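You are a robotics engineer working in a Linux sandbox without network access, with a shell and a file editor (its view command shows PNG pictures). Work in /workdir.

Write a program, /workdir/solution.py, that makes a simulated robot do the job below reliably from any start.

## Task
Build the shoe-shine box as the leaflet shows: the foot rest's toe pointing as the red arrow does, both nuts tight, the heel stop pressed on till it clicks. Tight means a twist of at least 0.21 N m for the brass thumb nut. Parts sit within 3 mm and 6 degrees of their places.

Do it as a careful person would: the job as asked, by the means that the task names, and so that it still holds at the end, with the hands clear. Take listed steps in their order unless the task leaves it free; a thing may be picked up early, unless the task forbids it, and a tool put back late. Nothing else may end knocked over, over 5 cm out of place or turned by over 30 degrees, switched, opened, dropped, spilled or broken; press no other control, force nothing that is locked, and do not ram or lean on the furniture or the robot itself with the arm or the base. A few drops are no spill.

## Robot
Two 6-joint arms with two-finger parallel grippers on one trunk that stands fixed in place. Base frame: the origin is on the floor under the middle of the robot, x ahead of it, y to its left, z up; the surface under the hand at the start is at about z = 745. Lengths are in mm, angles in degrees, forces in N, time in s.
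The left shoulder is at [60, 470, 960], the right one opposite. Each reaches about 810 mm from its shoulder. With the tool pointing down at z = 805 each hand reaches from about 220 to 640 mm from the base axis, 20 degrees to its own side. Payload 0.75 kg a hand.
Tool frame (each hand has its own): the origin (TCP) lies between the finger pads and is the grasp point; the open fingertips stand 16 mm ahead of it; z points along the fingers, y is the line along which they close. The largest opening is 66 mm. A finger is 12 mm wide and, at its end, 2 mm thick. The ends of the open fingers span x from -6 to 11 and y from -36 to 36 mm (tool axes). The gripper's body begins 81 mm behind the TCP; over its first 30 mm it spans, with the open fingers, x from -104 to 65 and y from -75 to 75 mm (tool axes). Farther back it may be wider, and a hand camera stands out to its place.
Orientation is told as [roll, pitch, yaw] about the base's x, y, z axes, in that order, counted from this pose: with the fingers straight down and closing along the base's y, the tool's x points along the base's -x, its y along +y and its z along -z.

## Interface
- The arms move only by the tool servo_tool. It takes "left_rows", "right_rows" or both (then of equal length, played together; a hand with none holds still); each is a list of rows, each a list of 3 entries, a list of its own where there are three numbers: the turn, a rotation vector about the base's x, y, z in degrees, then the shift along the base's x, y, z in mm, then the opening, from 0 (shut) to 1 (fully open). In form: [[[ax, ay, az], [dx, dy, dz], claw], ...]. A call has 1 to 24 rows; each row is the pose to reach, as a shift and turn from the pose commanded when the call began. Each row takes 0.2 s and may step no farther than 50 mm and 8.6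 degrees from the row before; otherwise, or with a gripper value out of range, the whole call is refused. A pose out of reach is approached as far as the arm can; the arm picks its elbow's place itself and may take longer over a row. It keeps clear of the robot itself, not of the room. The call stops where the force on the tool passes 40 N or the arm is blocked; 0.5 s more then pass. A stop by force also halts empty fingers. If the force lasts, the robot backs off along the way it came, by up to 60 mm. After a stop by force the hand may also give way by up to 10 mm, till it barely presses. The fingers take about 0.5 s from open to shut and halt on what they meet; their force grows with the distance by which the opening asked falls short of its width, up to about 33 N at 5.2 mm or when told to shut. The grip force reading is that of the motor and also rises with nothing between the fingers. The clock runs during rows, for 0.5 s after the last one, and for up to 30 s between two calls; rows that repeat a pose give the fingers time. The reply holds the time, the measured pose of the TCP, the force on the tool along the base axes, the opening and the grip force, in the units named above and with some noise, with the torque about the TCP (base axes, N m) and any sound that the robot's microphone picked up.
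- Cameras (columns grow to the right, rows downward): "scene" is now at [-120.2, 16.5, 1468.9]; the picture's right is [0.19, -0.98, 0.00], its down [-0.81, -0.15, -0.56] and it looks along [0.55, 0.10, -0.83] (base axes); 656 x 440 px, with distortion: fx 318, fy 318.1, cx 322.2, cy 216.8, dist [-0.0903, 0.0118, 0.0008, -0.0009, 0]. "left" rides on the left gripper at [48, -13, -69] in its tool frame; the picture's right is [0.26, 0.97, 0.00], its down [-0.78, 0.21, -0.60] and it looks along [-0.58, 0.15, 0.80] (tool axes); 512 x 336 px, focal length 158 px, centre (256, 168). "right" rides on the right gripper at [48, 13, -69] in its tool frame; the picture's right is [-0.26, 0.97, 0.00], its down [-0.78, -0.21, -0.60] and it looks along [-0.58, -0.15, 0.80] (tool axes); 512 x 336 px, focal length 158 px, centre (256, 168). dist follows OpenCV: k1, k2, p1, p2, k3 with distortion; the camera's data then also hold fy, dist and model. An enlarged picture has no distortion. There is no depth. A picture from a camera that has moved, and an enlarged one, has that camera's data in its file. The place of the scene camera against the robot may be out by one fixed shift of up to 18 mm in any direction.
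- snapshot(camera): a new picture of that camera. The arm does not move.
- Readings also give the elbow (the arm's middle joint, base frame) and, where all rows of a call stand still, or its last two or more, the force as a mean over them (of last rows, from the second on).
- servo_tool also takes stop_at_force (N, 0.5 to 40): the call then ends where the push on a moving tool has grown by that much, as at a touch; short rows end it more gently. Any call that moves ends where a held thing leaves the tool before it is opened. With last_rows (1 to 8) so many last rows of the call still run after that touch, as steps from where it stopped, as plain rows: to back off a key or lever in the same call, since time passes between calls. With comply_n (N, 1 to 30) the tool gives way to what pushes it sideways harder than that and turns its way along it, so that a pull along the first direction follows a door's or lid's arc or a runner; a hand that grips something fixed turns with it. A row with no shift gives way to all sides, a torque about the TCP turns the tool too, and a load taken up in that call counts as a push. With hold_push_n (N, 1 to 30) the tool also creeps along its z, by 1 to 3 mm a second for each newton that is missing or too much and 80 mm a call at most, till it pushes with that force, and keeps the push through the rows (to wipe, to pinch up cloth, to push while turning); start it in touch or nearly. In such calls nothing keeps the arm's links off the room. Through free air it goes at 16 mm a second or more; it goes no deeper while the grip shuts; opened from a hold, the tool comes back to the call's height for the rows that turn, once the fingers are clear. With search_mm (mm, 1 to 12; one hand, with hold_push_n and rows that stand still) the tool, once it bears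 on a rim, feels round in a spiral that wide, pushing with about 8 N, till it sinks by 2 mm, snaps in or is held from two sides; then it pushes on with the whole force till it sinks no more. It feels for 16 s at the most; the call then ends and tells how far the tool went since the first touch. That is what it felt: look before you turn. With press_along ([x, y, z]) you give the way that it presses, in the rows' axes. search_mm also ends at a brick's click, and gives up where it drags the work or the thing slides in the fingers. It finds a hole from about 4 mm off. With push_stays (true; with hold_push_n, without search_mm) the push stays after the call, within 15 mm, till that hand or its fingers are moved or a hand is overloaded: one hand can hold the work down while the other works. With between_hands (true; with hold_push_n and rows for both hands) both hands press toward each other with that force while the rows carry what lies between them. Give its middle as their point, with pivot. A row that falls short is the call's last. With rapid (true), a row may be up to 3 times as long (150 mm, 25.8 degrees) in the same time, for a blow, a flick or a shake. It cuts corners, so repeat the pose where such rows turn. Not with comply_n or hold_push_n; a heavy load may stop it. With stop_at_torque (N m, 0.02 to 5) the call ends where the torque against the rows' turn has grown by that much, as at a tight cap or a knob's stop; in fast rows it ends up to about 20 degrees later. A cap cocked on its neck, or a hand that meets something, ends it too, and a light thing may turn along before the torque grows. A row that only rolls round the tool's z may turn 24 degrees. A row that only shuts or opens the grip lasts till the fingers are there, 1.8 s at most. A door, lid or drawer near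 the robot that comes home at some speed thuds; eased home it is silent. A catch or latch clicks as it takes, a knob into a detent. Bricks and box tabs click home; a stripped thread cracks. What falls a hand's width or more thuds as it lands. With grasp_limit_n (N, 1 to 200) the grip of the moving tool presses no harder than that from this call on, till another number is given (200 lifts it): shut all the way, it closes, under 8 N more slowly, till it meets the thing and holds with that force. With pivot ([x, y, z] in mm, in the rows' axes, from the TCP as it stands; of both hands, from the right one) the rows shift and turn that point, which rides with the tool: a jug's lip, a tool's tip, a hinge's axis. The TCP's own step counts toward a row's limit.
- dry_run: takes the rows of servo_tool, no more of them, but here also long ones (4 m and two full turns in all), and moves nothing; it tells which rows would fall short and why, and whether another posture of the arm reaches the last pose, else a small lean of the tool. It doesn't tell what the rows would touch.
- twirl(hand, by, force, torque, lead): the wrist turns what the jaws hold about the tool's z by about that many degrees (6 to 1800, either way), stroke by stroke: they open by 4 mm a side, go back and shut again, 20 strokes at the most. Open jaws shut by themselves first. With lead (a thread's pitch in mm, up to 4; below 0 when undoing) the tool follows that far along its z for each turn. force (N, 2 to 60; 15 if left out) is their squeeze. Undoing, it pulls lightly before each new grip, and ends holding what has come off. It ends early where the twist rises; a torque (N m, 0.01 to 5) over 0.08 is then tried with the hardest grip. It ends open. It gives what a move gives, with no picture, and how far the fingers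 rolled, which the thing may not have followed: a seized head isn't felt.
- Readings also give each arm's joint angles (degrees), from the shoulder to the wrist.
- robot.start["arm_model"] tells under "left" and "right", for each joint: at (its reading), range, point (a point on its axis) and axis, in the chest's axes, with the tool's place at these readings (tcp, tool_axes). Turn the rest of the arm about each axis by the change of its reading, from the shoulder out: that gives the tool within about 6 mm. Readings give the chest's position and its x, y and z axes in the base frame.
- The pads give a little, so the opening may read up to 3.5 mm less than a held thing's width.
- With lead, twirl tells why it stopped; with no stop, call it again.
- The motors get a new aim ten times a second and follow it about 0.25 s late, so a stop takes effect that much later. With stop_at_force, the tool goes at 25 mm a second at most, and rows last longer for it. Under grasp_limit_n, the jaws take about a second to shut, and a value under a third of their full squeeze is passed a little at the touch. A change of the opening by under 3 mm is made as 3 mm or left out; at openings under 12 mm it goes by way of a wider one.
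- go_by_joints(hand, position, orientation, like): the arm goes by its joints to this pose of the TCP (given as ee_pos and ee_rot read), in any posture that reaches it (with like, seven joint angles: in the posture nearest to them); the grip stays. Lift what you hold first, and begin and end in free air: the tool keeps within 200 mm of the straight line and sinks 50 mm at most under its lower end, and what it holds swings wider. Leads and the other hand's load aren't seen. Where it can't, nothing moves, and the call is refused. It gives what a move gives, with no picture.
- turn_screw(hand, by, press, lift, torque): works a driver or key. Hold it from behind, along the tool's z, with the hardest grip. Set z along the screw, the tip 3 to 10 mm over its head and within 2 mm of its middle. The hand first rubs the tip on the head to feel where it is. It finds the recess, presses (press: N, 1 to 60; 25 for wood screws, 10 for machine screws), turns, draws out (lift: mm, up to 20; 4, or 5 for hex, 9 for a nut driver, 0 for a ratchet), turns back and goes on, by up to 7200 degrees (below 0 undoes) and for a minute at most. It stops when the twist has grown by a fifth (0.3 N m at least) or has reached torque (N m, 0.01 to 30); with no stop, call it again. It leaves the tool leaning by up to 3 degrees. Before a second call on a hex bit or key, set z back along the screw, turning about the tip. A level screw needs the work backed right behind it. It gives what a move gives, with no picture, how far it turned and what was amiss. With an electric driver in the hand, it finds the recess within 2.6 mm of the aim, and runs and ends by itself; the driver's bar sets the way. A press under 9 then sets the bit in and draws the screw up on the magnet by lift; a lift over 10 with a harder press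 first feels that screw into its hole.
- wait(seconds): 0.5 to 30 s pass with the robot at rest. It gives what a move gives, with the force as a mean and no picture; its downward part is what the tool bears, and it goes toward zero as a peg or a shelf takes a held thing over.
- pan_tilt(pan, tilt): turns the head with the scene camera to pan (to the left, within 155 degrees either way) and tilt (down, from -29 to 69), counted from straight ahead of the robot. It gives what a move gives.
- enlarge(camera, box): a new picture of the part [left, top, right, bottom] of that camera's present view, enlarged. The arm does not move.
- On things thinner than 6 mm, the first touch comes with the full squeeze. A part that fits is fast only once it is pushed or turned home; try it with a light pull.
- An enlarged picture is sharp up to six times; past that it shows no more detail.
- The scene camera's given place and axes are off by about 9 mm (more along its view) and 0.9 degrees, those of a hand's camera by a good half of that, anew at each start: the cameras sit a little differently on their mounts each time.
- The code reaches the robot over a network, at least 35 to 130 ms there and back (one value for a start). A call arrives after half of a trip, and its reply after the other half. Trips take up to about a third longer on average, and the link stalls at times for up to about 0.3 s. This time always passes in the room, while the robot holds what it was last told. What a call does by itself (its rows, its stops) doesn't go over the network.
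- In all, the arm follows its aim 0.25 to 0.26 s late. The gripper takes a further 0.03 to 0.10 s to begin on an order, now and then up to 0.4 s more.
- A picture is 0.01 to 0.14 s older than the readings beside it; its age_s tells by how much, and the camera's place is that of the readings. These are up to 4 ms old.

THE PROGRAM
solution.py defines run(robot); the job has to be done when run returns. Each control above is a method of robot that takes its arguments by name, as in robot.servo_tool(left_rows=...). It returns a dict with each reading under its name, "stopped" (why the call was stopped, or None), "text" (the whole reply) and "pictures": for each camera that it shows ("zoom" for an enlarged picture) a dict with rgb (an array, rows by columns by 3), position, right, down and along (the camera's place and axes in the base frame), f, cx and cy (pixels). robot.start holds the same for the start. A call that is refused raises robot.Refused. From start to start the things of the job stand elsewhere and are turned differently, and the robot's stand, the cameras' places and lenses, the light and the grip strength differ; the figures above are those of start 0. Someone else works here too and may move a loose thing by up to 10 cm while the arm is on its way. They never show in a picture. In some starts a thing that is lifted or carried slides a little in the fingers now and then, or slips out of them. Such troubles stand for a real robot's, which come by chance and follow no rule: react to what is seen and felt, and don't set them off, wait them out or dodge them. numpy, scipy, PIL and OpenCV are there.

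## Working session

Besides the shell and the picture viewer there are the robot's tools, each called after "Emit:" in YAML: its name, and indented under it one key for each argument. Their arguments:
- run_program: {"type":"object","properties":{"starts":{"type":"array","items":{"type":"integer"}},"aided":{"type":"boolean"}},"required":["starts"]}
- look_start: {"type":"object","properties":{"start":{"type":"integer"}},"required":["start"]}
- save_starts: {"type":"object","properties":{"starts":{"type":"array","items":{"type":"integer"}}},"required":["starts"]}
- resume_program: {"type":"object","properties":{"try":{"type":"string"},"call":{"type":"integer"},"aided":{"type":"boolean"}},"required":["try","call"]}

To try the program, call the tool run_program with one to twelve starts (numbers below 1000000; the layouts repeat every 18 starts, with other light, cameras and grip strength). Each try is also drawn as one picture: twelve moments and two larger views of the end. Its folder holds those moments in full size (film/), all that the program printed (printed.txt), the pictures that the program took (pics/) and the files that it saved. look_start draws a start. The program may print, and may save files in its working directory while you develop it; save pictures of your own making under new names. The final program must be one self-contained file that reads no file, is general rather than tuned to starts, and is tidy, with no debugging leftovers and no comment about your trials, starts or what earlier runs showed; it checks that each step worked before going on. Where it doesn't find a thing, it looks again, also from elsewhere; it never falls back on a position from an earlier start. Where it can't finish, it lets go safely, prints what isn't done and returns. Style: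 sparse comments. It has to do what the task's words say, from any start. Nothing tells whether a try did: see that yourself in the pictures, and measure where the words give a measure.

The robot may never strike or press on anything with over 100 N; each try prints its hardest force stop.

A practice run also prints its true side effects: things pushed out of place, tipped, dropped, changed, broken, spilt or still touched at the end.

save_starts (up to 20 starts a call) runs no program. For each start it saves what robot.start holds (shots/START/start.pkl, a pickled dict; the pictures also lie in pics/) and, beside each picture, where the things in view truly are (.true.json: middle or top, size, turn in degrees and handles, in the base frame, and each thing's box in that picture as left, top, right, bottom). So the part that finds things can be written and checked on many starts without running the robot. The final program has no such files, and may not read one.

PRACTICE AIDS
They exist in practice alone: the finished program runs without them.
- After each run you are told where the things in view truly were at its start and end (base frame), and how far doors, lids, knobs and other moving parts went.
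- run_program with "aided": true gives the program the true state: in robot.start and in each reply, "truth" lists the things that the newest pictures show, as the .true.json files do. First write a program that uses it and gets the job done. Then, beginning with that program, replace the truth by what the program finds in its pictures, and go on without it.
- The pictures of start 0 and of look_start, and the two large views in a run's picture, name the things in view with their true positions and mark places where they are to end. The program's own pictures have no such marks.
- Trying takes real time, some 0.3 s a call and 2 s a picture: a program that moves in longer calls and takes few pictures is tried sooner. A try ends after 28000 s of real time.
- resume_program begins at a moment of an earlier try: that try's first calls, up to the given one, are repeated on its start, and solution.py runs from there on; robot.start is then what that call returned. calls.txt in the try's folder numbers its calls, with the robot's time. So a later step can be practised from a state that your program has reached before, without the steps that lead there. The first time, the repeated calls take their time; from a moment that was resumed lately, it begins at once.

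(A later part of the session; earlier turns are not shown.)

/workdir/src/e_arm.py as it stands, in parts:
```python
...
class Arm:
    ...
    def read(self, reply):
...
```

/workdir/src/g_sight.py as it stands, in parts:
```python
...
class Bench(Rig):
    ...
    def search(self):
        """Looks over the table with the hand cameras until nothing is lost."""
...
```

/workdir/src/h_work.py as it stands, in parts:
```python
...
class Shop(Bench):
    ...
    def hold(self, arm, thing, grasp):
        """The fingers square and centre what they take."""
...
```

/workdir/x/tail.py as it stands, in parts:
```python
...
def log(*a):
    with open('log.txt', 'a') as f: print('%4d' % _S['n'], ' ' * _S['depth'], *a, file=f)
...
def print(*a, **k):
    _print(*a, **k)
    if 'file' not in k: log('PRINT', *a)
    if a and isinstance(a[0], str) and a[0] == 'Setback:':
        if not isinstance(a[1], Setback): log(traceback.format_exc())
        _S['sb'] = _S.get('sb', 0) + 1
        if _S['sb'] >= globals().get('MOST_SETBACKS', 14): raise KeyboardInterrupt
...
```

```bash
cd /workdir; cat src/e_arm.py
```

```text
# ---------------------------------------------------------------- the arms

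UPPER, BEND, FOREARM, WRIST = np.hypot(59.5, 300), np.arctan2(59.5, 300), 300.0, 199.75
JOINT_LOW, JOINT_HIGH = np.array([[-110, -80, 13, -105, 8, -165], [110, 69.3, 170, 105, 124, 165]]) * DEG
REACH = UPPER + FOREARM - 4
TIP = np.array([4.0, 0.0, 16.0])
BODY = Model(box((-38, 15), 150, (-105, -72), ROBOT), box((-40, 42), 84, (-200, -62), ROBOT), box((33, 67), 66, (-105, -58), ROBOT),
             box((-104, -35), 60, (-135, -81), ROBOT), box(100, 110, (-250, -150), ROBOT), step=6.0)
LINK = Model(box(90, 100, (-45, 320), ROBOT), step=12.0)
BASE_PLATE = Frame(np.eye(4), model=Model(box((-200, 183), 1200, (700, 838), ROBOT), step=20.0))
EYE = np.eye(4)
HAND_SIZE, HAND_FOCUS = np.array([512, 336]), 157.8
GIVE = np.array([0.22, 0.22, 0.3, 1, 1, 1]) * DEG / 1000
TREMOR, BEATS = np.array([0.22, 0.3, 0.35, 0.3, 0.3, 0.3]) * DEG, np.array([4, 2, 2, 5, 6, 7])


class Setback(Exception):
    """A step that failed in a way that a fresh look may mend."""


@functools.lru_cache(None)
def blind_fingers(width):
    return fingers(width, ROBOT)


class Arm:
    """Joint angles are the readings plus calibrated offsets; `bias` is what the last look found left over at the tool."""

    def __init__(self, name):
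        self.name, self.side = name, 1 if name == "left" else -1
        self.shoulder = np.array([60.0, 470 * self.side, 960])
        along = unit(np.array([-0.578, 0.1535 * self.side, 0.8015]))
        down = unit(np.cross(along, [0.2565 * self.side, 0.9665, 0]))
        self.mount = pose((47.84, -12.63 * self.side, -69.04), np.c_[np.cross(down, along), down, along])
        self.offsets, self.bias, self.tool, self.held, self.cloth = np.zeros(6), EYE, Frame(EYE), None, None
        self.opening, self.aim, self.slack, self.adrift = 66.0, np.zeros(6), np.zeros(6), False
        self.grasp, self.origin, self.target, self.held_width, self.tries = None, None, None, 0.0, 0
        # Per joint: what the gravity model leaves over and a factor on the friction band, with their covariance.
        self.play = np.c_[np.zeros(6), np.ones(6)]
        self.play_cov = np.tile(np.diag([0.15 * DEG, 0.25]) ** 2, (6, 1, 1))

    def chain(self, q):
        R0 = rot_z(q[0])
        R1, R2 = R0 @ rot_y(q[1] + BEND), R0 @ rot_y(q[1] + q[2])
        elbow = self.shoulder + UPPER * R1[:, 2]
        R = R2 @ rot_z(q[3]) @ rot_y(q[4]) @ rot_z(q[5])
        return pose(self.shoulder, R1), pose(elbow, R2), pose(elbow + FOREARM * R2[:, 2] + WRIST * R[:, 2], R)

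    def fk(self, q):
        return self.chain(q)[2]

    def jacobian(self, q):
        """In the tool's axes."""
        upper, fore, M = self.chain(q)
        wrist = M[:3, 3] - WRIST * M[:3, 2]
        axes = np.array([UP, upper[:3, 1], upper[:3, 1], fore[:3, 2], fore[:3, :3] @ rot_z(q[3])[:, 1], M[:3, 2]])
        lever = M[:3, 3] - np.array([self.shoulder, self.shoulder, fore[:3, 3], wrist, wrist, wrist])
        return np.vstack([M[:3, :3].T @ np.cross(axes, lever).T, M[:3, :3].T @ axes.T])

    def leaned(self, M):
        """The pose, leaned a little about the fingertips where that brings the wrist within reach."""
        w = M[:3, 3] - WRIST * M[:3, 2] - self.shoulder
        if norm(w) <= REACH:
            return M
        axis, tip = np.cross(M[:3, 2], unit(w)), apply(M, TIP)
        angle = min((norm(w) - REACH) / ((WRIST + TIP[2]) * norm(axis) + 1), 4.5 * DEG)
        return pose(tip, rotmat(angle * unit(axis))) @ pose(-tip) @ M

    def ik(self, M, draw_in=False):
        """Joint angles for a pose, or None; with draw_in, a pose out of reach is leaned and pulled toward the shoulder."""
        M = self.leaned(M) if draw_in else M
        w = M[:3, 3] - WRIST * M[:3, 2] - self.shoulder
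        r, most = np.hypot(w[0], w[1]), REACH + 3.7 * (not draw_in)
        if r * r + w[2] ** 2 > most ** 2:
            if not draw_in or abs(w[2]) > most:
                return None
            r = np.sqrt(most ** 2 - w[2] ** 2)
        bend = acos((r * r + w[2] ** 2 - UPPER ** 2 - FOREARM ** 2) / (2 * UPPER * FOREARM))
        q0 = np.arctan2(w[1], w[0])
        q1 = np.arctan2(r, w[2]) - np.arctan2(FOREARM * np.sin(bend), UPPER + FOREARM * np.cos(bend)) - BEND
        R = (rot_z(q0) @ rot_y(q1 + bend + BEND)).T @ M[:3, :3]
        q = np.array([q0, q1, bend + BEND, np.arctan2(R[1, 2], R[0, 2]), acos(R[2, 2]), np.arctan2(R[2, 1], -R[2, 0])])
        within = np.clip(q, JOINT_LOW + self.offsets, JOINT_HIGH + self.offsets)
        return within if abs(q - within).max() <= 2.5 * DEG * draw_in else None

    def sag(self, q):
        """How far gravity draws each joint from its aim."""
        upper, fore, M = self.chain(q)
        out = np.array([np.cos(q[0]), np.sin(q[0]), 0])
        a, b, c = upper[:3, 2] @ out, fore[:3, 2] @ out, M[:3, 2] @ out
        elbow = 3.75 * b + 0.74 * c
        return np.array([0, 0.15 * (6.15 * a + elbow), 0.2 * elbow, 0, 0, 0]) * DEG

    def read(self, reply):
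        name = self.name
        q = np.delete(reply[name + "_joint angles"], 2) * DEG * ([-1, 1, 1, -1, 1, -1] if self.side > 0 else 1)
        M = pose(reply[name + "_ee_pos"], Rotation.from_euler("xyz", reply[name + "_ee_rot"], degrees=True).as_matrix() @ DOWN)
        scale = 1 / spread(0.03, 0.03)
        J = np.vstack([self.jacobian(q) * scale[:, None], np.eye(6) / (0.03 * DEG)])
        self.reading = q + np.linalg.lstsq(J, np.r_[untwist(inv(self.fk(q)) @ M) * scale, np.zeros(6)], rcond=None)[0]
        self.width, self.force = reply[name + "_grip_width"], np.array(reply[name + "_wrist_force"])
        self.twist = -M[:3, 2] @ reply[name + "_wrist_torque"]
        self.tool.local = self.fk(self.q) @ self.bias

    @property
    def q(self):
        return self.reading + self.offsets

    @property
    def gripping(self):
        return self.width > 0.75 * self.held_width - 2.6

    def band(self, q):
        """The half width of each joint's friction band; the shoulder's grows with its load."""
        return np.array([0.24, 0.2, 0.42, 0.16, 0.14, 0.28]) * DEG + [0, 0.5 * abs(self.sag(q)[1]), 0, 0, 0, 0]

    def aim_for(self, q, slack):
        return q - self.offsets - self.sag(q) - self.play[:, 0] + self.play[:, 1] * self.band(q) * slack

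    def halt(self):
        """After a stop the commanded pose is only roughly known."""
        self.aim, self.slack, self.adrift = self.aim_for(self.q, 0), np.zeros(6), True

    def aims(self, path):
        """Aims that take the joints along a path, each one leading its joint by the friction band."""
        aims, before = [], self.q
        for q in path:
            self.slack = np.clip(self.slack + (q - before) / (0.025 * DEG), -1, 1)
            aims.append(self.aim_for(q, self.slack))
            before = q
        return aims

    def learn(self, start):
        """Updates the friction model after a move through free air."""
        miss, band = self.aim_for(self.q, self.slack) - self.aim, self.band(self.q)
        for j, travel in enumerate(self.reading - start):
            P = self.play_cov[j]
            P += np.diag([min(0.1 * abs(travel), 0.06 * DEG), 0.02]) ** 2
            if travel * self.slack[j] > 0.5 * DEG and abs(miss[j]) < 1.2 * DEG:
                h = np.array([1, -self.slack[j] * band[j]])
                gain = P @ h / (h @ P @ h + (0.15 * DEG + 0.1 * band[j] + 0.01 * abs(travel)) ** 2)
                self.play[j] += gain * miss[j]
                P -= np.outer(gain, h @ P)
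        self.play[:, 1] = np.clip(self.play[:, 1], 0.4, 2)

    def shape(self, q, width):
        upper, fore, M = self.chain(q)
        return [(blind_fingers(round(width)), M), (BODY, M), (LINK, fore), (LINK, upper)]

    def solids(self, q=None):
        return [Frame(M, model=model) for model, M in self.shape(self.q if q is None else q, self.width)]

    def clearance(self, q, width, things, load=None, enough=30.0):
        """Least gap between the arm, with a (model, pose in the tool) load, and the things or the table."""
        shape = self.shape(q, width)[:3]
        shape += [(load[0], shape[0][1] @ load[1])] if load else []
        least = enough
        for k, (model, M) in enumerate(shape):
            extra = (0, 4, 10, 0)[k]
            low = (model.corners @ M[2, :3]).min() + M[2, 3]
            least = min(least, low - TABLE_Z - extra)
            for thing in things + [BASE_PLATE]:
                W = thing.world
                if least > -3 and low - extra - least < W[2, 3] + (thing.model.body @ W[2, :3]).max() + 130 * (thing.kind == "floor"):
                    least = min(least, gap(model, M, thing.model, W, max(least, 0) + extra) - extra)
        return least

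    def strain(self, q):
        """How much a posture costs in precision."""
        tilt = acos(-self.fk(q)[2, 2]) / DEG
        near_limit = np.maximum(1 - np.minimum(q - JOINT_LOW, JOINT_HIGH - q) / (np.array([1, 5, 28, 25, 18, 12]) * DEG), 0)
        return (tilt / 45) ** 2 + 3 * (near_limit ** 2).sum() + 0.05 * abs(q[5])

    def line(self, A, B, step=12.0):
        """Joint path of a straight move, with a short first row to take up the slack."""
        length = max(norm(B[:3, 3] - A[:3, 3]), 250 * norm(rotvec(B[:3, :3] @ A[:3, :3].T)))
        n = int(length / step) + 1
        shares = ([0.7 / length] if length / n > 2.5 else []) + [(k + 1) / n for k in range(n)]
        return [self.ik(blend(A, B, s) @ inv(self.bias), True) for s in shares]

    def sweep(self, a, b, step=36.0):
        """Joint path of a move that is straight in the joints."""
        poses = [self.fk(a + (b - a) * k / 4) for k in range(5)]
        length = 4 * max(max(norm(B[:3, 3] - A[:3, 3]), 330 * norm(rotvec(B[:3, :3] @ A[:3, :3].T))) for A, B in zip(poses, poses[1:]))
        n = int(length / step) + 1
        return [a + (b - a) * (k + 1) / n for k in range(n)]

    def rise(self, q, things, load, least):
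        """Postures above this one, 20 mm apart, as far up as they are free."""
        path, M = [q], self.fk(q)
        while len(path) < 17:
            q = self.ik(raised(M, 20 * len(path)), True)
            if q is None or self.clearance(q, self.opening, things, load, 12) < least:
                return
            path.append(q)
            yield q

    def route(self, goal, things):
        """A free joint path to the goal: up, across and down, as low as it can be."""
        load = self.held and (self.held.model, self.held.local)
        ends = [self.clearance(q, self.opening, things, load, 19) - 1 for q in (self.q, goal)]
        across = self.sweep(self.q, goal, 15)
        if len(across) < 9 and all(self.clearance(q, self.opening, things, load, 19) > min(ends) for q in across):
            return self.sweep(self.q, goal)
        up, down = ([q] + list(self.rise(q, things, load, min(end, 6))) for q, end in zip((self.q, goal), ends))
        free = [[k for k, q in enumerate(side) if self.clearance(q, self.opening, things, load, 19) > 18] for side in (up, down)]
        for i, j in sorted(itertools.product(*[ks[::2] + ks[-1:] for ks in free]), key=lambda ij: sum(ij) + max(ij)):
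            across = self.sweep(up[i], down[j], 18)
            if all(self.clearance(q, self.opening, things, load, 19) > 18 for q in across[len(across) // 2::-1] + across[len(across) // 2:]):
                return up[1:i + 1] + up[i:i + 1] * (i > 0) + self.sweep(up[i], down[j]) + down[j::-1] * (j > 0)
        return None


class Rig:
    """The robot: both arms and the three cameras."""

    def __init__(self, robot):
        self.robot, self.arms = robot, [Arm("left"), Arm("right")]
        self.head, self.lens, self.cloth, self.clicked = Frame(EYE), None, None, False
        self.take(robot.start)

    def take(self, reply):
        self.reply = reply
        self.clicked |= bool(re.search("heard.*(click|snap)", reply["text"]))
        for arm in self.arms:
            arm.read(reply)

    def other(self, arm):
        return self.arms[arm is self.arms[0]]

    def send(self, aims):
        """Plays joint aims, the same number for each arm given."""
        tracks = {arm: [arm.aim] + list(track) for arm, track in aims.items()}
        pieces = [1] + [max(len(arm.sweep(t[k], t[k + 1], 45)) for arm, t in tracks.items()) for k in range(len(next(iter(aims.values()))))]
        tracks = {arm: [t[k - 1] + (t[k] - t[k - 1]) * (i + 1) / pieces[k] for k in range(1, len(t)) for i in range(pieces[k])]
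                  for arm, t in tracks.items()}
        for k in range(0, sum(pieces) - 1, 24):
            rows = {}
            for arm, track in tracks.items():
                A = arm.fk(arm.aim)
                rows[arm] = [[(rotvec(B[:3, :3] @ A[:3, :3].T) / DEG).tolist(), (B[:3, 3] - A[:3, 3]).tolist(), arm.opening / 66]
                             for B in map(arm.fk, track[k:k + 24])]
                arm.aim = track[k:k + 24][-1]
            self.play(rows)

    def play(self, rows, **options):
        try:
            self.take(self.robot.servo_tool(**{arm.name + "_rows": own for arm, own in rows.items()}, **options))
            stopped = self.reply["stopped"]
        except self.robot.Refused as refusal:
            stopped = "refused: %s" % refusal
        if stopped:
            for arm in rows:
                arm.halt()
            if "torque" not in stopped:
                raise Setback(stopped)

    def follow(self, arm, path, free=True):
        if not path or any(q is None for q in path):
            raise Setback("the %s arm has no free way" % arm.name)
        start, fast = arm.reading, len(arm.sweep(([arm.q] + path)[-2], path[-1], 13)) > 1
        self.send({arm: arm.aims(path + path[-1:] * 2 * fast)})
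        if free and not arm.adrift:
            arm.learn(start)

    def straight(self, arm, M, step=12.0, free=True):
        self.follow(arm, arm.line(arm.tool.world, M, step), free)

    def settle(self, arm, M, points=(TIP,), within=1.5, tries=2):
        """Corrects until these points of the tool are where the pose M puts them."""
        for _ in range(tries):
            if norm(apply(M, points) - apply(arm.tool.world, points), axis=1).max() < within:
                break
            self.straight(arm, M)

    def shake(self, arm, poses, size=1.0):
        """Goes through the poses with trembling joints, which frees them of friction and lets a part find its hole."""
        aims, k = [], np.arange(len(poses))
        sizes = np.minimum(np.minimum(k + 1, 2) / 2, k[::-1] / 5)
        for M, n, share in zip(poses, k, sizes):
            q = arm.ik(M @ inv(arm.bias), True)
            if q is None:
                raise Setback("the %s arm doesn't reach" % arm.name)
            aims.append(arm.aim_for(q, 0) + share * (arm.band(q) * arm.play[:, 1] + size * TREMOR) * (1 - 2 * (2 * n // BEATS % 2)) * [1, 1, -1, -1, 1, -1])
        arm.slack = np.zeros(6)
        self.send({arm: aims})

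    def roll(self, arm, turn, step=23.5 * DEG, **options):
        """Turns the last joint alone."""
        angles = np.linspace(0, turn, int(abs(turn) / step) + 2)[1:]
        rows = [[(arm.fk(arm.aim)[:3, 2] * a / DEG).tolist(), [0, 0, 0], arm.opening / 66] for a in angles]
        arm.aim, before = arm.aim + [0, 0, 0, 0, 0, turn], arm.q[5]
        self.play({arm: (rows + rows[-1:])[:24]}, **options)
        turned = flat(0, 0, 0, arm.q[5] - before)
        arm.bias = inv(turned) @ arm.bias @ turned
        arm.read(self.reply)

    def lean(self, arm, q, forces):
        """Presses straight down with these forces in turn, from a posture of touch."""
        give = -GIVE * (arm.fk(q)[2, :3] @ arm.jacobian(q)[:3])
        self.send({arm: arm.aims([q + force * give for force in forces])})

    def relax(self, arm):
        arm.slack = np.zeros(6)
        self.send({arm: [arm.aim_for(arm.q, arm.slack)]})

    def grip(self, arm, width):
        arm.opening = float(np.clip(width, 0, 66))
        self.send({arm: [arm.aim] * 2})

    def reset(self, arm):
        """Goes by the joints to where the arm is, after which its commanded pose is known exactly."""
        arm.halt()
        M = arm.fk(arm.aim)
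        like = np.insert(arm.aim * ([-1, 1, 1, -1, 1, -1] if arm.side > 0 else 1), 2, 0) / DEG
        orientation = Rotation.from_matrix(M[:3, :3] @ DOWN).as_euler("xyz", degrees=True)
        with suppress(self.robot.Refused):
            self.take(self.robot.go_by_joints(hand=arm.name, position=M[:3, 3].tolist(), orientation=orientation.tolist(), like=like.tolist()))
            arm.adrift = False

    def enlarge(self, camera, uv, size, zoom=6):
        low, high = uv.min(0), uv.max(0)
        half = size / 2 * np.clip(((high - low) / size).max(), 1 / zoom, 1)
        centre = np.clip((low + high) / 2, half, size - half)
        reply = self.robot.enlarge(camera=camera, box=[int(round(v)) for v in np.r_[centre - half, centre + half]])
        return reply["pictures"]["zoom"]

    def scene_picture(self, points):
        lens = self.lens
        p = apply(inv(self.head.world), points)
        xy = p[:, :2] / p[:, 2:]
        r2 = (xy * xy).sum(1, keepdims=True)
        uv = lens["f"] * xy * (1 + lens["dist"][0] * r2 + lens["dist"][1] * r2 * r2) + [lens["cx"], lens["cy"]]
        return self.enlarge("scene", uv, np.array(lens["rgb"].shape[1::-1]))

    def scene_view(self, picture, frame=None):
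        return View(picture, frame or self.head, self.cloth, self.arms[0].solids() + self.arms[1].solids() + [BASE_PLATE])

    def hand_view(self, arm, points):
        """An enlarged picture that holds the points; it is valid until the arm moves."""
        camera = Frame(arm.mount, arm.tool)
        p = apply(inv(camera.world), points)
        uv = np.clip(HAND_SIZE / 2 + HAND_FOCUS * p[:, :2] / np.maximum(p[:, 2:], 10), 0, HAND_SIZE)
        blockers = [Frame(EYE, arm.tool, blind_fingers(round(arm.width))), BASE_PLATE] + self.other(arm).solids()
        return View(self.enlarge(arm.name, uv, HAND_SIZE), camera, arm.cloth, blockers)
```

```bash
cd /workdir; ls runs | tail -8; python3 - <<'E'
import re,collections
for run in ['030_start1030','030_start1019','030_start1009','030_start1010']:
    L=open(f'runs/{run}/log.txt').read().split('\n')
    cur=None; sh=collections.defaultdict(list); hold=collections.defaultdict(list)
    for i,l in enumerate(L):
        m=re.search(r'insert (\w) ([a-z ]+?) \(',l)
        if m: cur=m.group(2)
        if re.search(r'^ *\d+ +off ',l) and cur:
            f=L[i-1]
            ms=re.findall(r'(\w{3,4}):(\d\.\d\d)/(\d+)',f.split('|')[0])
            k=[x for x in ms if x[0]==cur[:4].strip() or x[0]==cur[:4]]
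            sh[cur].append(','.join(x[1] for x in k))
        m=re.search(r'fit#\d+ ([a-z ]{3,4}):(\d\.\d\d)/(\d+) \| [a-z ]{3,4}\[[^\]]*\]$',l)
        if m: hold[m.group(1)].append(m.group(2))
    print(run)
    for k,v in hold.items(): print('  hold',k,' '.join(v[:24]))
E
```

```text
027_start109
027_start119
027_start121
027_start134
030_start1009
030_start1010
030_start1019
030_start1030
030_start1030
  hold leaf 0.75
  hold floo 0.70
  hold brid 0.56 0.56 0.80 0.53 0.65 0.64
  hold foot 0.62 0.62 0.88 0.82 0.64 0.64
  hold rail 0.87 0.86 0.87 0.87 0.76 0.64 0.73 0.73 0.76 0.71 0.67 0.67
  hold post 0.61 0.57 0.56 0.48 0.61 0.69 0.73 0.72 0.69 0.76 0.73 0.72 0.59 0.75 0.69 0.68 0.54 0.67 0.57 0.60 0.67 0.65
  hold pill 0.78 0.69 0.78 0.70 0.69 0.67 0.67 0.66 0.70 0.53 0.59 0.58
  hold nut 0.75 0.70 0.46 0.46 0.45 0.48 0.48 0.48 0.75 0.78 0.49 0.49 0.49 0.44 0.44 0.45 0.51 0.50 0.46 0.46 0.46 0.41 0.42 0.41
  hold heel 0.77 0.78 0.52 0.55 0.46 0.41
  hold side 0.47 0.48 0.48 0.51 0.43 0.43 0.42 0.41 0.42 0.45 0.46 0.45 0.45 0.44
  hold end  0.56 0.50 0.53 0.54 0.41 0.42 0.41 0.57 0.37 0.36
  hold divi 0.57 0.54 0.38 0.37
  hold rack 0.57
030_start1019
  hold leaf 0.72
  hold floo 0.86 0.87
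  hold brid 0.61 0.61 0.62 0.62 0.59 0.72 0.80 0.71 0.70
  hold foot 0.90 0.90 0.90 0.90 0.82 0.87 0.93 0.86 0.86 0.76 0.74
  hold rail 0.93 0.82 0.94 0.82 0.94 0.82 0.83 0.73 0.80 0.78 0.82 0.88 0.76 0.74 0.73
  hold post 0.72 0.55 0.55 0.54 0.57 0.57 0.59 0.60 0.61 0.55 0.62 0.54 0.55 0.48 0.48 0.49 0.62 0.61 0.66 0.68 0.79 0.78 0.65 0.65
  hold pill 0.78 0.76 0.79 0.74 0.63 0.58 0.74 0.75 0.71 0.71 0.75 0.74 0.63 0.60 0.74 0.74 0.60 0.61 0.71 0.70
  hold nut 0.78 0.77 0.59 0.59 0.78 0.77 0.77 0.78 0.78 0.75 0.78 0.75 0.54 0.43 0.43 0.43 0.54 0.52 0.53 0.46 0.46 0.46 0.61 0.57
  hold heel 0.77 0.76 0.77 0.76 0.41 0.52 0.56 0.87 0.55 0.79 0.71 0.63
  hold side 0.39 0.38 0.38 0.46 0.46 0.46 0.55 0.56 0.37 0.37 0.38 0.40 0.39 0.42 0.53 0.53
  hold end  0.53 0.59 0.52 0.54 0.48 0.49 0.49 0.52 0.44 0.44
  hold divi 0.65 0.47 0.46 0.55 0.37 0.38 0.22 0.39 0.41 0.42 0.36 0.37 0.36 0.44 0.42
  hold rack 0.66 0.64 0.65
030_start1009
  hold leaf 0.81
  hold floo 0.84 0.84 0.84 0.84
  hold brid 0.66 0.65 0.66 0.66 0.66 0.67 0.67 0.68 0.66 0.67 0.67 0.68
  hold foot 0.89 0.89 0.89 0.89 0.89 0.89 0.89 0.89 0.89 0.89 0.89 0.89
  hold rail 0.95 0.94 0.95 0.94 0.95 0.93 0.95 0.94 0.95 0.94 0.95 0.94 0.95 0.94 0.95 0.94 0.95 0.94 0.95 0.94 0.95 0.94 0.95 0.95
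  hold post 0.71 0.48 0.40 0.71 0.47 0.44 0.17 0.71 0.47 0.45 0.70 0.47 0.41 0.34 0.71 0.72 0.74 0.74 0.68 0.64 0.63 0.63 0.60 0.67
  hold pill 0.81 0.77 0.65 0.64 0.81 0.76 0.81 0.75 0.82 0.77 0.80 0.74 0.80 0.75 0.81 0.76 0.81 0.75 0.82 0.75 0.80 0.75 0.80 0.76
  hold nut 0.81 0.77 0.81 0.76 0.80 0.77 0.81 0.77 0.82 0.75 0.81 0.75 0.81 0.76 0.81 0.76 0.82 0.77 0.81 0.76 0.80 0.75 0.81 0.76
  hold heel 0.88 0.86 0.86 0.87 0.87 0.86 0.87 0.87 0.87 0.88 0.88 0.87
  hold side 0.34 0.35 0.35 0.59 0.47 0.46 0.39 0.39 0.39 0.49 0.49 0.48 0.51 0.51
  hold end  0.40 0.40 0.40 0.54 0.61 0.61 0.44 0.45 0.45 0.60 0.49 0.47
  hold divi 0.62 0.50 0.49 0.52 0.38 0.39 0.38 0.36 0.40 0.40 0.32 0.38 0.39 0.31 0.32 0.30 0.30 0.30 0.22 0.30 0.32 0.36 0.30 0.33
  hold rack 0.66 0.63 0.64 0.65 0.65 0.40 0.42 0.41
030_start1010
  hold leaf 0.73
  hold floo 0.87
  hold brid 0.64 0.29 0.52 0.48 0.30 0.34 0.50 0.49 0.56 0.16 0.24 0.19 0.36 0.39 0.35 0.33
  hold foot 0.88 0.89 0.89 0.87 0.87 0.89 0.89 0.89 0.88 0.89 0.89 0.89
  hold rail 0.96 0.82 0.96 0.82 0.88 0.78 0.96 0.79 0.43 0.35 0.68 0.70 0.96 0.80 0.76 0.75 0.83 0.72 0.67 0.65
  hold post 0.68 0.61 0.41 0.35 0.57 0.70 0.76 0.76 0.45 0.45 0.45 0.69 0.67 0.66 0.60 0.56 0.66 0.64 0.72 0.72 0.52 0.48 0.48 0.48
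  hold pill 0.87 0.76 0.67 0.70 0.87 0.84 0.86 0.82 0.86 0.81 0.86 0.80 0.85 0.81 0.86 0.83 0.86 0.80 0.87 0.81 0.86 0.82 0.86 0.82
  hold nut 0.78 0.70 0.80 0.73 0.78 0.64 0.79 0.65 0.78 0.66 0.78 0.46 0.79 0.70 0.79 0.71 0.78 0.71 0.78 0.70 0.78 0.71 0.75 0.71
  hold heel 0.92 0.93 0.84 0.84 0.81 0.79 0.78 0.80 0.79 0.79 0.79 0.80
  hold side 0.43 0.45 0.44 0.45 0.65 0.60 0.59 0.44 0.49 0.54 0.62 0.56 0.56
  hold end  0.45 0.45 0.45 0.43 0.43 0.43 0.58 0.57 0.44 0.43 0.42 0.48 0.47 0.47 0.52 0.49
  hold divi 0.53 0.48 0.48 0.47 0.40 0.38
  hold rack 0.68 0.68 0.67 0.67 0.68 0.67 0.68 0.67 0.68 0.68 0.68
```

```bash
cd /workdir; grep -E "twist_home|  roll|tighten|centre_on|->" runs/030_start1030/log.txt | sed -n '/tighten/,$p' | cut -c1-110 | grep -v "centre_on" | head -70
```

```text
 588  tighten nut t1029 c288
 594    -> 6.09
 599    -> 6.36
 601     roll r 280 twist 0.12 F [ 0.6  0.7 -0.7] [-0.2 -0.3  0.5] w 28.4 (107.7 -2.2 136.5 y-5.3 t0.2)
 604     roll r -280 twist -0.10 F [0.3 1.5 0.1] [ 0.6  0.2 -0.5] w 39.3 (111.5 2.0 136.4 y-85.4 t0.1)
 606     roll r 280 twist 0.09 F [0.9 1.3 0.5] [-0.6 -0.2 -0.8] w 28.3 (108.6 -2.3 135.5 y-4.7 t0.1)
 609     roll r -280 twist -0.06 F [ 0.  -0.5  0.2] [-0.6  0.2 -0.2] w 39.3 (112.5 1.8 135.7 y-86.0 t0.1)
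 612    -> 4.83
 614     roll r 280 twist 0.08 F [ 1.1 -0.4  0.1] [-0.3  0.2  0.1] w 29.1 (107.4 0.2 136.3 y-3.9 t0.2)
 617     roll r -280 twist -0.05 F [ 0.3 -0.2 -1.3] [-1.3  0.6 -1.7] w 39.1 (111.7 3.7 136.2 y-85.0 t0.0)
 619     roll r 280 twist 0.10 F [ 0.2 -0.4  0.3] [0.5 0.3 0.8] w 29.0 (108.4 -0.1 135.7 y-3.8 t0.1)
 622     roll r -280 twist -0.05 F [ 0.9  0.6 -0.5] [ 0.3 -0.8  0.3] w 39.1 (111.9 4.0 135.8 y-84.5 t0.1)
 626    -> 3.03
 628     roll r 280 twist 0.10 F [ 0.3  1.2 -0.4] [-0.3 -0.4  0. ] w 28.3 (109.1 -0.1 137.7 y-4.0 t0.2)
 631     roll r -280 twist -0.08 F [0.  0.  0.1] [ 0.1  0.1 -0.4] w 39.3 (112.7 3.2 137.9 y-84.3 t0.2)
 633     roll r 280 twist 0.14 F [ 0.5 -1.  -0.4] [ 0.2 -0.1 -1.4] w 28.8 (109.3 -0.2 137.6 y-3.2 t0.3)
 636     roll r -280 twist -0.04 F [ 0.  -0.3 -1.7] [-0.1  0.9  0.3] w 38.8 (113.0 3.4 137.7 y-84.1 t0.3)
 641    -> 3.63
 643     roll r 280 twist -0.19 F [ 0.3 -0.7 -0.4] [0.4 0.9 0.8] w 29.1 (109.7 -4.9 136.3 y50.9 t0.6)
 646     roll r -223 twist -0.06 F [0.  1.3 0.6] [-0.1 -0.4  0. ] w 39.1 (110.4 1.7 136.2 y-85.2 t0.8)
 650    -> 0.73
 651   twist_home R 0.34 t1178 c315
 652      roll r 5 twist 0.21 F [ 3.4  1.8 -0.2] [-0.1 -1.  -0.3] w 28.3 (112.2 4.6 137.6 y-88.7 t0.3)
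 653      roll r 5 twist 0.20 F [3.3 1.9 0.4] [-0.2  0.2  0.5] w 28.3 (112.6 4.6 137.6 y-93.9 t0.2)
 654      roll r 5 twist 0.23 F [ 2.8  1.4 -0.3] [-0.7 -0.3  0.1] w 28.3 (112.9 4.5 137.6 y-98.7 t0.2)
 655      roll r 5 twist 0.30 F [3.6 2.3 0.6] [-0.4  0.2  0.3] w 28.3 (113.2 4.4 137.6 y-103.8 t0.2)
 656      roll r 5 twist 0.30 F [3.9 1.7 0.4] [ 0.  -0.4 -0.3] w 28.3 (113.5 4.2 137.5 y-108.2 t0.4)
 657      roll r 5 twist 0.26 F [ 2.5  1.2 -0.5] [0.3 0.9 0.8] w 28.3 (113.8 3.8 137.6 y-113.2 t0.3)
 658      roll r 5 twist 0.32 F [2.7 0.1 0.4] [ 0.2  0.3 -0.1] w 28.3 (114.0 3.7 137.6 y-118.0 t0.4)
 659      roll r 5 twist 0.28 F [ 2.9  1.1 -0.4] [ 0.2  0.5 -0.1] w 28.4 (114.3 3.5 137.5 y-123.3 t0.4)
 660      roll r 5 twist 0.36 F [3.3 1.2 0.5] [-0.7  0.   0.1] w 28.4 (114.7 3.3 137.6 y-128.2 t0.5)
 661      roll r 5 twist 0.42 F [ 3.   1.  -0.6] [-0.2  0.1 -0.1] w 28.4 (114.9 3.1 137.6 y-132.6 t0.5)
 661    -> True
 668    -> True
 668   -> True
 693  tighten nut t1256 c336
 701    -> 6.19
 705    -> 6.25
 707     roll r 280 twist 0.10 F [-0.3 -0.9  2.9] [-0.1  0.   0.1] w 28.8 (-115.1 -1.0 136.0 y13.7 t0.3)
 710     roll r -279 twist -0.05 F [2.4 3.8 1. ] [ 0.   0.7 -0.2] w 38.8 (-112.5 3.6 136.1 y-67.9 t0.3)
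 712     roll r 280 twist 0.10 F [ 0.9  2.6 -0.4] [-0.3  0.1 -0.4] w 29.0 (-115.1 -1.7 135.6 y13.4 t0.4)
 715     roll r -279 twist -0.06 F [-0.9 -1.  -1. ] [-0.2  0.5 -0.6] w 39.1 (-111.6 2.0 134.5 y-67.7 t0.7)
 720    -> 4.58
 722     roll r 280 twist 0.10 F [1.6 3.  0.1] [-0.1  0.1  0.8] w 28.4 (-115.2 -0.2 137.8 y12.5 t0.1)
 725     roll r -280 twist -0.05 F [-0.1 -0.3 -0.4] [-0.2 -0.1 -0.5] w 39.3 (-112.0 4.0 137.8 y-67.8 t0.3)
 727     roll r 280 twist 0.08 F [-0.4  0.1 -0.8] [ 0.4 -0.5 -0.2] w 28.6 (-114.3 -0.0 137.4 y13.5 t0.1)
 730     roll r -279 twist -0.03 F [-1.4 -1.8 -0.7] [-0.7  0.  -0.2] w 38.5 (-110.5 3.9 136.6 y-67.7 t0.4)
 735    -> 3.02
 737     roll r 280 twist 0.07 F [ 0.   0.6 -0.2] [0.7 0.2 0.2] w 29.0 (-116.5 -0.8 137.1 y12.7 t0.2)
 740     roll r -280 twist -0.08 F [ 0.6  1.1 -0.9] [0.2 1.1 0.5] w 39.1 (-114.1 3.6 137.1 y-67.8 t0.2)
 742     roll r 280 twist 0.10 F [2.5 1.7 0.1] [ 0.6 -0.8  0.8] w 29.0 (-116.0 -0.9 136.5 y13.5 t0.1)
 745     roll r -279 twist -0.05 F [0.  0.4 0.3] [ 0.2 -0.1  0. ] w 39.1 (-112.9 3.5 136.2 y-68.0 t0.2)
 750    -> 1.53
 752     roll r 280 twist -0.25 F [ 0.1  0.6 -0.1] [-0.6 -0.8  0.4] w 28.3 (-114.0 -3.6 138.0 y62.0 t0.1)
 755     roll r -230 twist -0.09 F [-1.1 -3.2  0.1] [ 0.2  0.5 -0.6] w 39.3 (-113.0 2.9 137.8 y-68.0 t0.2)
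 758    -> 0.98
 759   twist_home R 0.34 t1405 c367
 760      roll r 5 twist 0.29 F [-1.1 -2.1 -0.9] [ 0.3 -0.4  0. ] w 29.1 (-112.6 3.5 138.2 y-71.5 t0.3)
 761      roll r 5 twist 0.27 F [0.2 0.6 0.3] [-0.2  0.1  0.3] w 29.1 (-112.3 3.6 138.2 y-76.8 t0.2)
 762      roll r 5 twist 0.32 F [ 0.5 -0.6  0.1] [ 0.2 -0.8  0.2] w 29.1 (-112.2 4.0 138.2 y-81.5 t0.3)
 763      roll r 5 twist 0.24 F [-0.3 -0.2  0.7] [-0.3  0.9  0.2] w 29.1 (-111.8 3.8 138.2 y-86.7 t0.3)
 764      roll r 5 twist 0.18 F [-0.8  0.   0.4] [ 0.7  0.7 -0.2] w 28.8 (-111.6 3.0 138.2 y-92.0 t0.5)
 765      roll r 5 twist 0.19 F [-0.3 -1.2 -0.7] [ 0.2 -0.4 -0.1] w 28.6 (-111.5 3.4 138.2 y-96.9 t0.4)
 766      roll r 5 twist 0.30 F [0.2 0.5 0.3] [-0.4  0.   0.2] w 28.3 (-111.3 3.6 138.2 y-101.8 t0.2)
 767      roll r 5 twist 0.31 F [ 1.  -2.  -0.3] [-0.4  0.3 -0.4] w 28.3 (-111.0 3.5 138.2 y-106.6 t0.2)
 768      roll r 5 twist 0.33 F [-0.4 -1.9  0.1] [ 0.1  0.3 -0.2] w 28.3 (-110.8 3.6 138.2 y-111.5 t0.3)
 769      roll r 5 twist 0.37 F [ 0.9 -0.3  0.5] [0.  0.1 0. ] w 28.3 (-110.4 3.4 138.2 y-116.2 t0.3)
 769    -> True
 775    -> True
 775   -> True
```

```bash
cd /workdir; sed -n '/insert . divider/,/PRINT/p' runs/030_start1009/log.txt | cut -c1-210 | sed -E 's/(post|side|end ):[0-9.]+\/[0-9]+ //g' | head -48; echo; sed -n '/insert . divider/,/PLACED/p' runs/030_start1019/log.txt | grep -E "off|thread|seat|PLACED" | cut -c1-150; sed -n '/insert . divider/,/PLACED/p' runs/030_start1010/log.txt | grep -E "off|thread|seat|PLACED" | cut -c1-150;
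```

```text
 472  insert L divider (0.0 0.0 21.0 y-90.0 t0.0) t1006 c385
 475   fit#298 divi:0.50/130 | divi[0.2 -0.2 0.2 -0.2 -0.3 0.1]
 475   fit#299 divi:0.49/127 | divi[-2.2 -2.8 1.5 -3.2 3.0 -0.5]
 475   fit#300 divi:0.52/131 | divi[-1.9 -3.0 1.5 -3.4 2.4 -0.4]
 478   fit#301 floo:0.36/154 | T[0.1 1.2 1.8 0.6 -0.0 0.1]
 478   fit#302 floo:0.53/258 | T[3.0 -0.7 -0.4 -0.0 -0.2 0.1]
 478   fit#303 floo:0.51/593 divi:0.53/571 | T[-0.6 0.5 1.6 -0.2 0.0 0.1] divi[2.7 2.9 -1.5 3.2 -2
 478     off [0.9 -1.1 6.7 -0.7 0.0 -0.3]
 478   thread_in L (0.0 0.0 21.0 y-90.0 t0.0) . t1013 c389
 483    fit#304 floo:0.33/150 | T[-0.2 1.6 1.6 0.7 0.0 0.1]
 483    fit#305 floo:0.51/257 | T[3.2 0.4 -0.5 0.1 -0.2 0.2]
 483    fit#306 floo:0.49/603 divi:0.53/566 | T[-0.9 0.4 1.1 -0.2 -0.1 0.1] divi[0.2 0.2 0.1 0.1 -
 483      off [2.7 -1.3 -3.8 0.1 -0.1 0.3]
 484     mv miss [0.9  0.08 2.1 ] [-0.17  0.08  0.12] F [ 0.5 -0.9  3.5] w 4.9
 487   fit#307 floo:0.12/184 | T[2.3 -1.7 8.6 0.4 -0.3 0.2]
 487   fit#308 floo:0.41/266 | T[3.6 -11.7 3.0 -0.8 -0.2 0.2]
 487   fit#309 floo:0.38/594 divi:0.41/438 | T[-0.3 1.1 1.6 -0.3 -0.1 0.2] divi[3.7 -0.2 0.3 -0.2 
 487     off [2.8 -0.9 7.9 -0.1 -7.4 0.0]
 487   thread_in L (0.0 0.0 21.0 y-90.0 t0.0) . t1031 c397
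 491    fit#310 floo:0.21/178 | T[0.4 2.0 3.0 0.6 -0.1 0.2]
 491    fit#311 floo:0.43/231 | T[0.4 -1.9 1.2 -0.2 0.0 0.3]
 491    fit#312 floo:0.33/552 divi:0.22/393 | T[2.7 -1.4 1.6 -0.1 -0.2 0.0] divi[-0.9 1.1 1.6 1.0 
 492    fit#313 divi:0.38/122 | divi[1.1 -0.0 -0.6 -0.1 -1.5 0.0]
 492    fit#314 divi:0.39/122 | divi[3.2 -0.3 -1.2 -0.2 -5.0 0.6]
 492    fit#315 divi:0.38/125 | divi[-8.2 -4.3 -1.6 -4.4 3.2 -0.9]
 492    fit#316 floo:0.32/543 divi:0.22/407 | T[4.8 -1.9 1.2 -0.1 -0.2 0.1] divi[2.3 0.4 4.0 -0.5 
 492      off [-2.6 1.2 4.8 1.3 -5.0 -0.5]
 496    fit#317 floo:0.05/170 | T[6.5 3.7 11.2 0.4 -0.6 0.6]
 496    fit#318 floo:0.46/174 | T[0.0 -14.7 2.5 -1.4 0.4 0.6]
 496    fit#319 floo:0.33/469 divi:0.20/375 | T[5.3 -1.6 0.9 -0.3 -0.3 -0.0] divi[-1.0 0.1 0.7 0.1 
 497    fit#320 divi:0.36/118 | divi[1.7 0.0 -1.7 -0.2 -2.7 -0.2]
 497    fit#321 divi:0.40/117 | divi[4.0 -0.5 -4.3 -0.3 -8.0 0.8]
 497    fit#322 divi:0.40/116 | divi[1.4 -0.7 -5.5 -0.3 -9.1 1.0]
 497    fit#323 floo:0.34/470 divi:0.20/367 | T[3.9 -0.8 0.1 0.1 0.1 -0.8] divi[-1.6 0.1 1.5 -0.4 -
 497      off [-9.3 1.1 8.0 0.9 -1.2 0.1]
 501    fit#324 floo:0.05/168 | T[5.9 4.3 8.7 0.3 -0.6 0.6]
 501    fit#325 floo:0.46/159 | T[-2.1 -12.5 1.6 -1.4 0.5 0.5]
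 501    fit#326 floo:0.32/438 divi:0.12/521 | T[6.0 -1.4 0.5 -0.2 -0.5 0.2] divi[-1.5 0.2 3.0 0.0 2
 502    fit#327 divi:0.32/112 | divi[1.2 0.2 -0.6 -0.2 -2.1 -0.3]
 502    fit#328 divi:0.38/111 | divi[4.0 -0.5 -7.7 -0.2 -9.6 0.5]
 502    fit#329 divi:0.39/110 | divi[2.5 -0.9 -9.5 -0.2 -12.1 1.0]
 502    fit#330 floo:0.32/435 divi:0.12/515 | T[4.8 -1.0 1.0 -0.3 -0.2 -0.1] divi[0.9 0.2 1.7 -0.1 
 502      off [-5.8 1.7 12.5 0.4 4.1 -0.9]
 506    fit#331 floo:0.08/163 | T[3.2 -0.0 9.4 -0.3 -0.2 0.6]
 506    fit#332 floo:0.43/172 | T[-3.0 -6.4 0.5 -0.8 0.6 0.5]
 506    fit#333 floo:0.20/461 divi:0.14/515 | T[1.7 -1.8 0.6 0.2 0.7 -0.7] divi[2.1 -0.4 2.3 -1.3 0
 507    fit#334 divi:0.31/107 | divi[0.9 0.2 -0.8 -0.3 -1.6 -0.5]
 507    fit#335 divi:0.32/107 | divi[2.6 -0.1 -3.2 -0.4 -5.9 0.1]

 430     off [2.4 -5.7 9.2 -5.4 0.2 0.0]
 430   thread_in L (0.0 0.0 21.0 y-90.0 t0.0) . t734 c184
 435      off [3.0 1.0 -4.9 4.6 -0.3 0.1]
 439     off [4.1 -1.3 9.4 0.6 -6.2 0.4]
 439   thread_in L (0.0 0.0 21.0 y-90.0 t0.0) . t752 c192
 444      off [-1.1 -0.0 -1.4 3.0 2.2 -2.8]
 449      off [2.2 1.2 6.0 -1.2 -2.6 -1.1]
 454      off [4.7 1.6 -5.5 -0.2 -7.4 1.3]
 458      off [-0.1 -0.5 -6.5 0.1 -2.2 0.3]
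 458   seat L (0.0 0.0 21.0 y-90.0 t0.0) t798 c215
 462      off [-0.8 1.9 -0.3 2.2 -0.4 0.2]
 468      PLACED divider [-0.9 1.2 -0.0 2.6 -0.3 -0.0] 0.44
 393     off [-2.0 0.5 4.3 0.4 3.0 -0.7]
 393   thread_in L (0.0 0.0 21.0 y-90.0 t0.0) . t677 c156
 398      off [0.7 1.5 -2.7 0.4 0.3 -0.1]
 402     off [0.5 -0.7 6.1 0.0 -0.2 -0.1]
 402   thread_in L (0.0 0.0 21.0 y-90.0 t0.0) . t695 c163
 406      off [-1.1 0.6 -2.5 0.1 0.0 -0.2]
 406   seat L (0.0 0.0 21.0 y-90.0 t0.0) t705 c167
 410      off [-0.8 0.1 -0.6 -0.4 -0.2 -0.3]
 416      PLACED divider [-1.1 0.7 -0.5 -0.2 -0.1 -0.4] 0.40
```

```bash
cd /workdir; python3 - <<'E'
import re,collections,glob
import numpy as np
sh=collections.defaultdict(list)
for run in sorted(glob.glob('runs/030_*')+glob.glob('runs/027_*')):
    L=open(f'{run}/log.txt').read().split('\n')
    cur=None
    for i,l in enumerate(L):
        m=re.search(r'insert (\w) ([a-z ]+?) \(',l)
        if m: cur=m.group(2)
        if re.search(r'^ *\d+ +off ',l) and cur:
            ms=re.findall(r'([a-z ]{3,4}):(\d\.\d\d)/(\d+)',L[i-1].split('|')[0])
            k=[float(x[1]) for x in ms if x[0].strip()==cur[:4].strip()]
            if k: sh[cur].append(min(k))
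for k,v in sh.items(): print(k,len(v),np.percentile(v,[0,5,20,50,80]).round(2))
E
```

```text
post 120 [0.33 0.49 0.58 0.64 0.7 ]
side wall 53 [0.19 0.25 0.39 0.52 0.59]
end wall 50 [0.34 0.38 0.47 0.54 0.6 ]
divider 81 [0.06 0.09 0.11 0.25 0.51]
rail 117 [0.31 0.41 0.54 0.66 0.73]
bridge 36 [0.48 0.54 0.55 0.66 0.7 ]
nut 29 [0.34 0.39 0.45 0.47 0.5 ]
pillar 33 [0.48 0.51 0.6  0.62 0.65]
foot rest 17 [0.71 0.72 0.72 0.73 0.78]
heel stop 13 [0.37 0.39 0.59 0.63 0.66]
```

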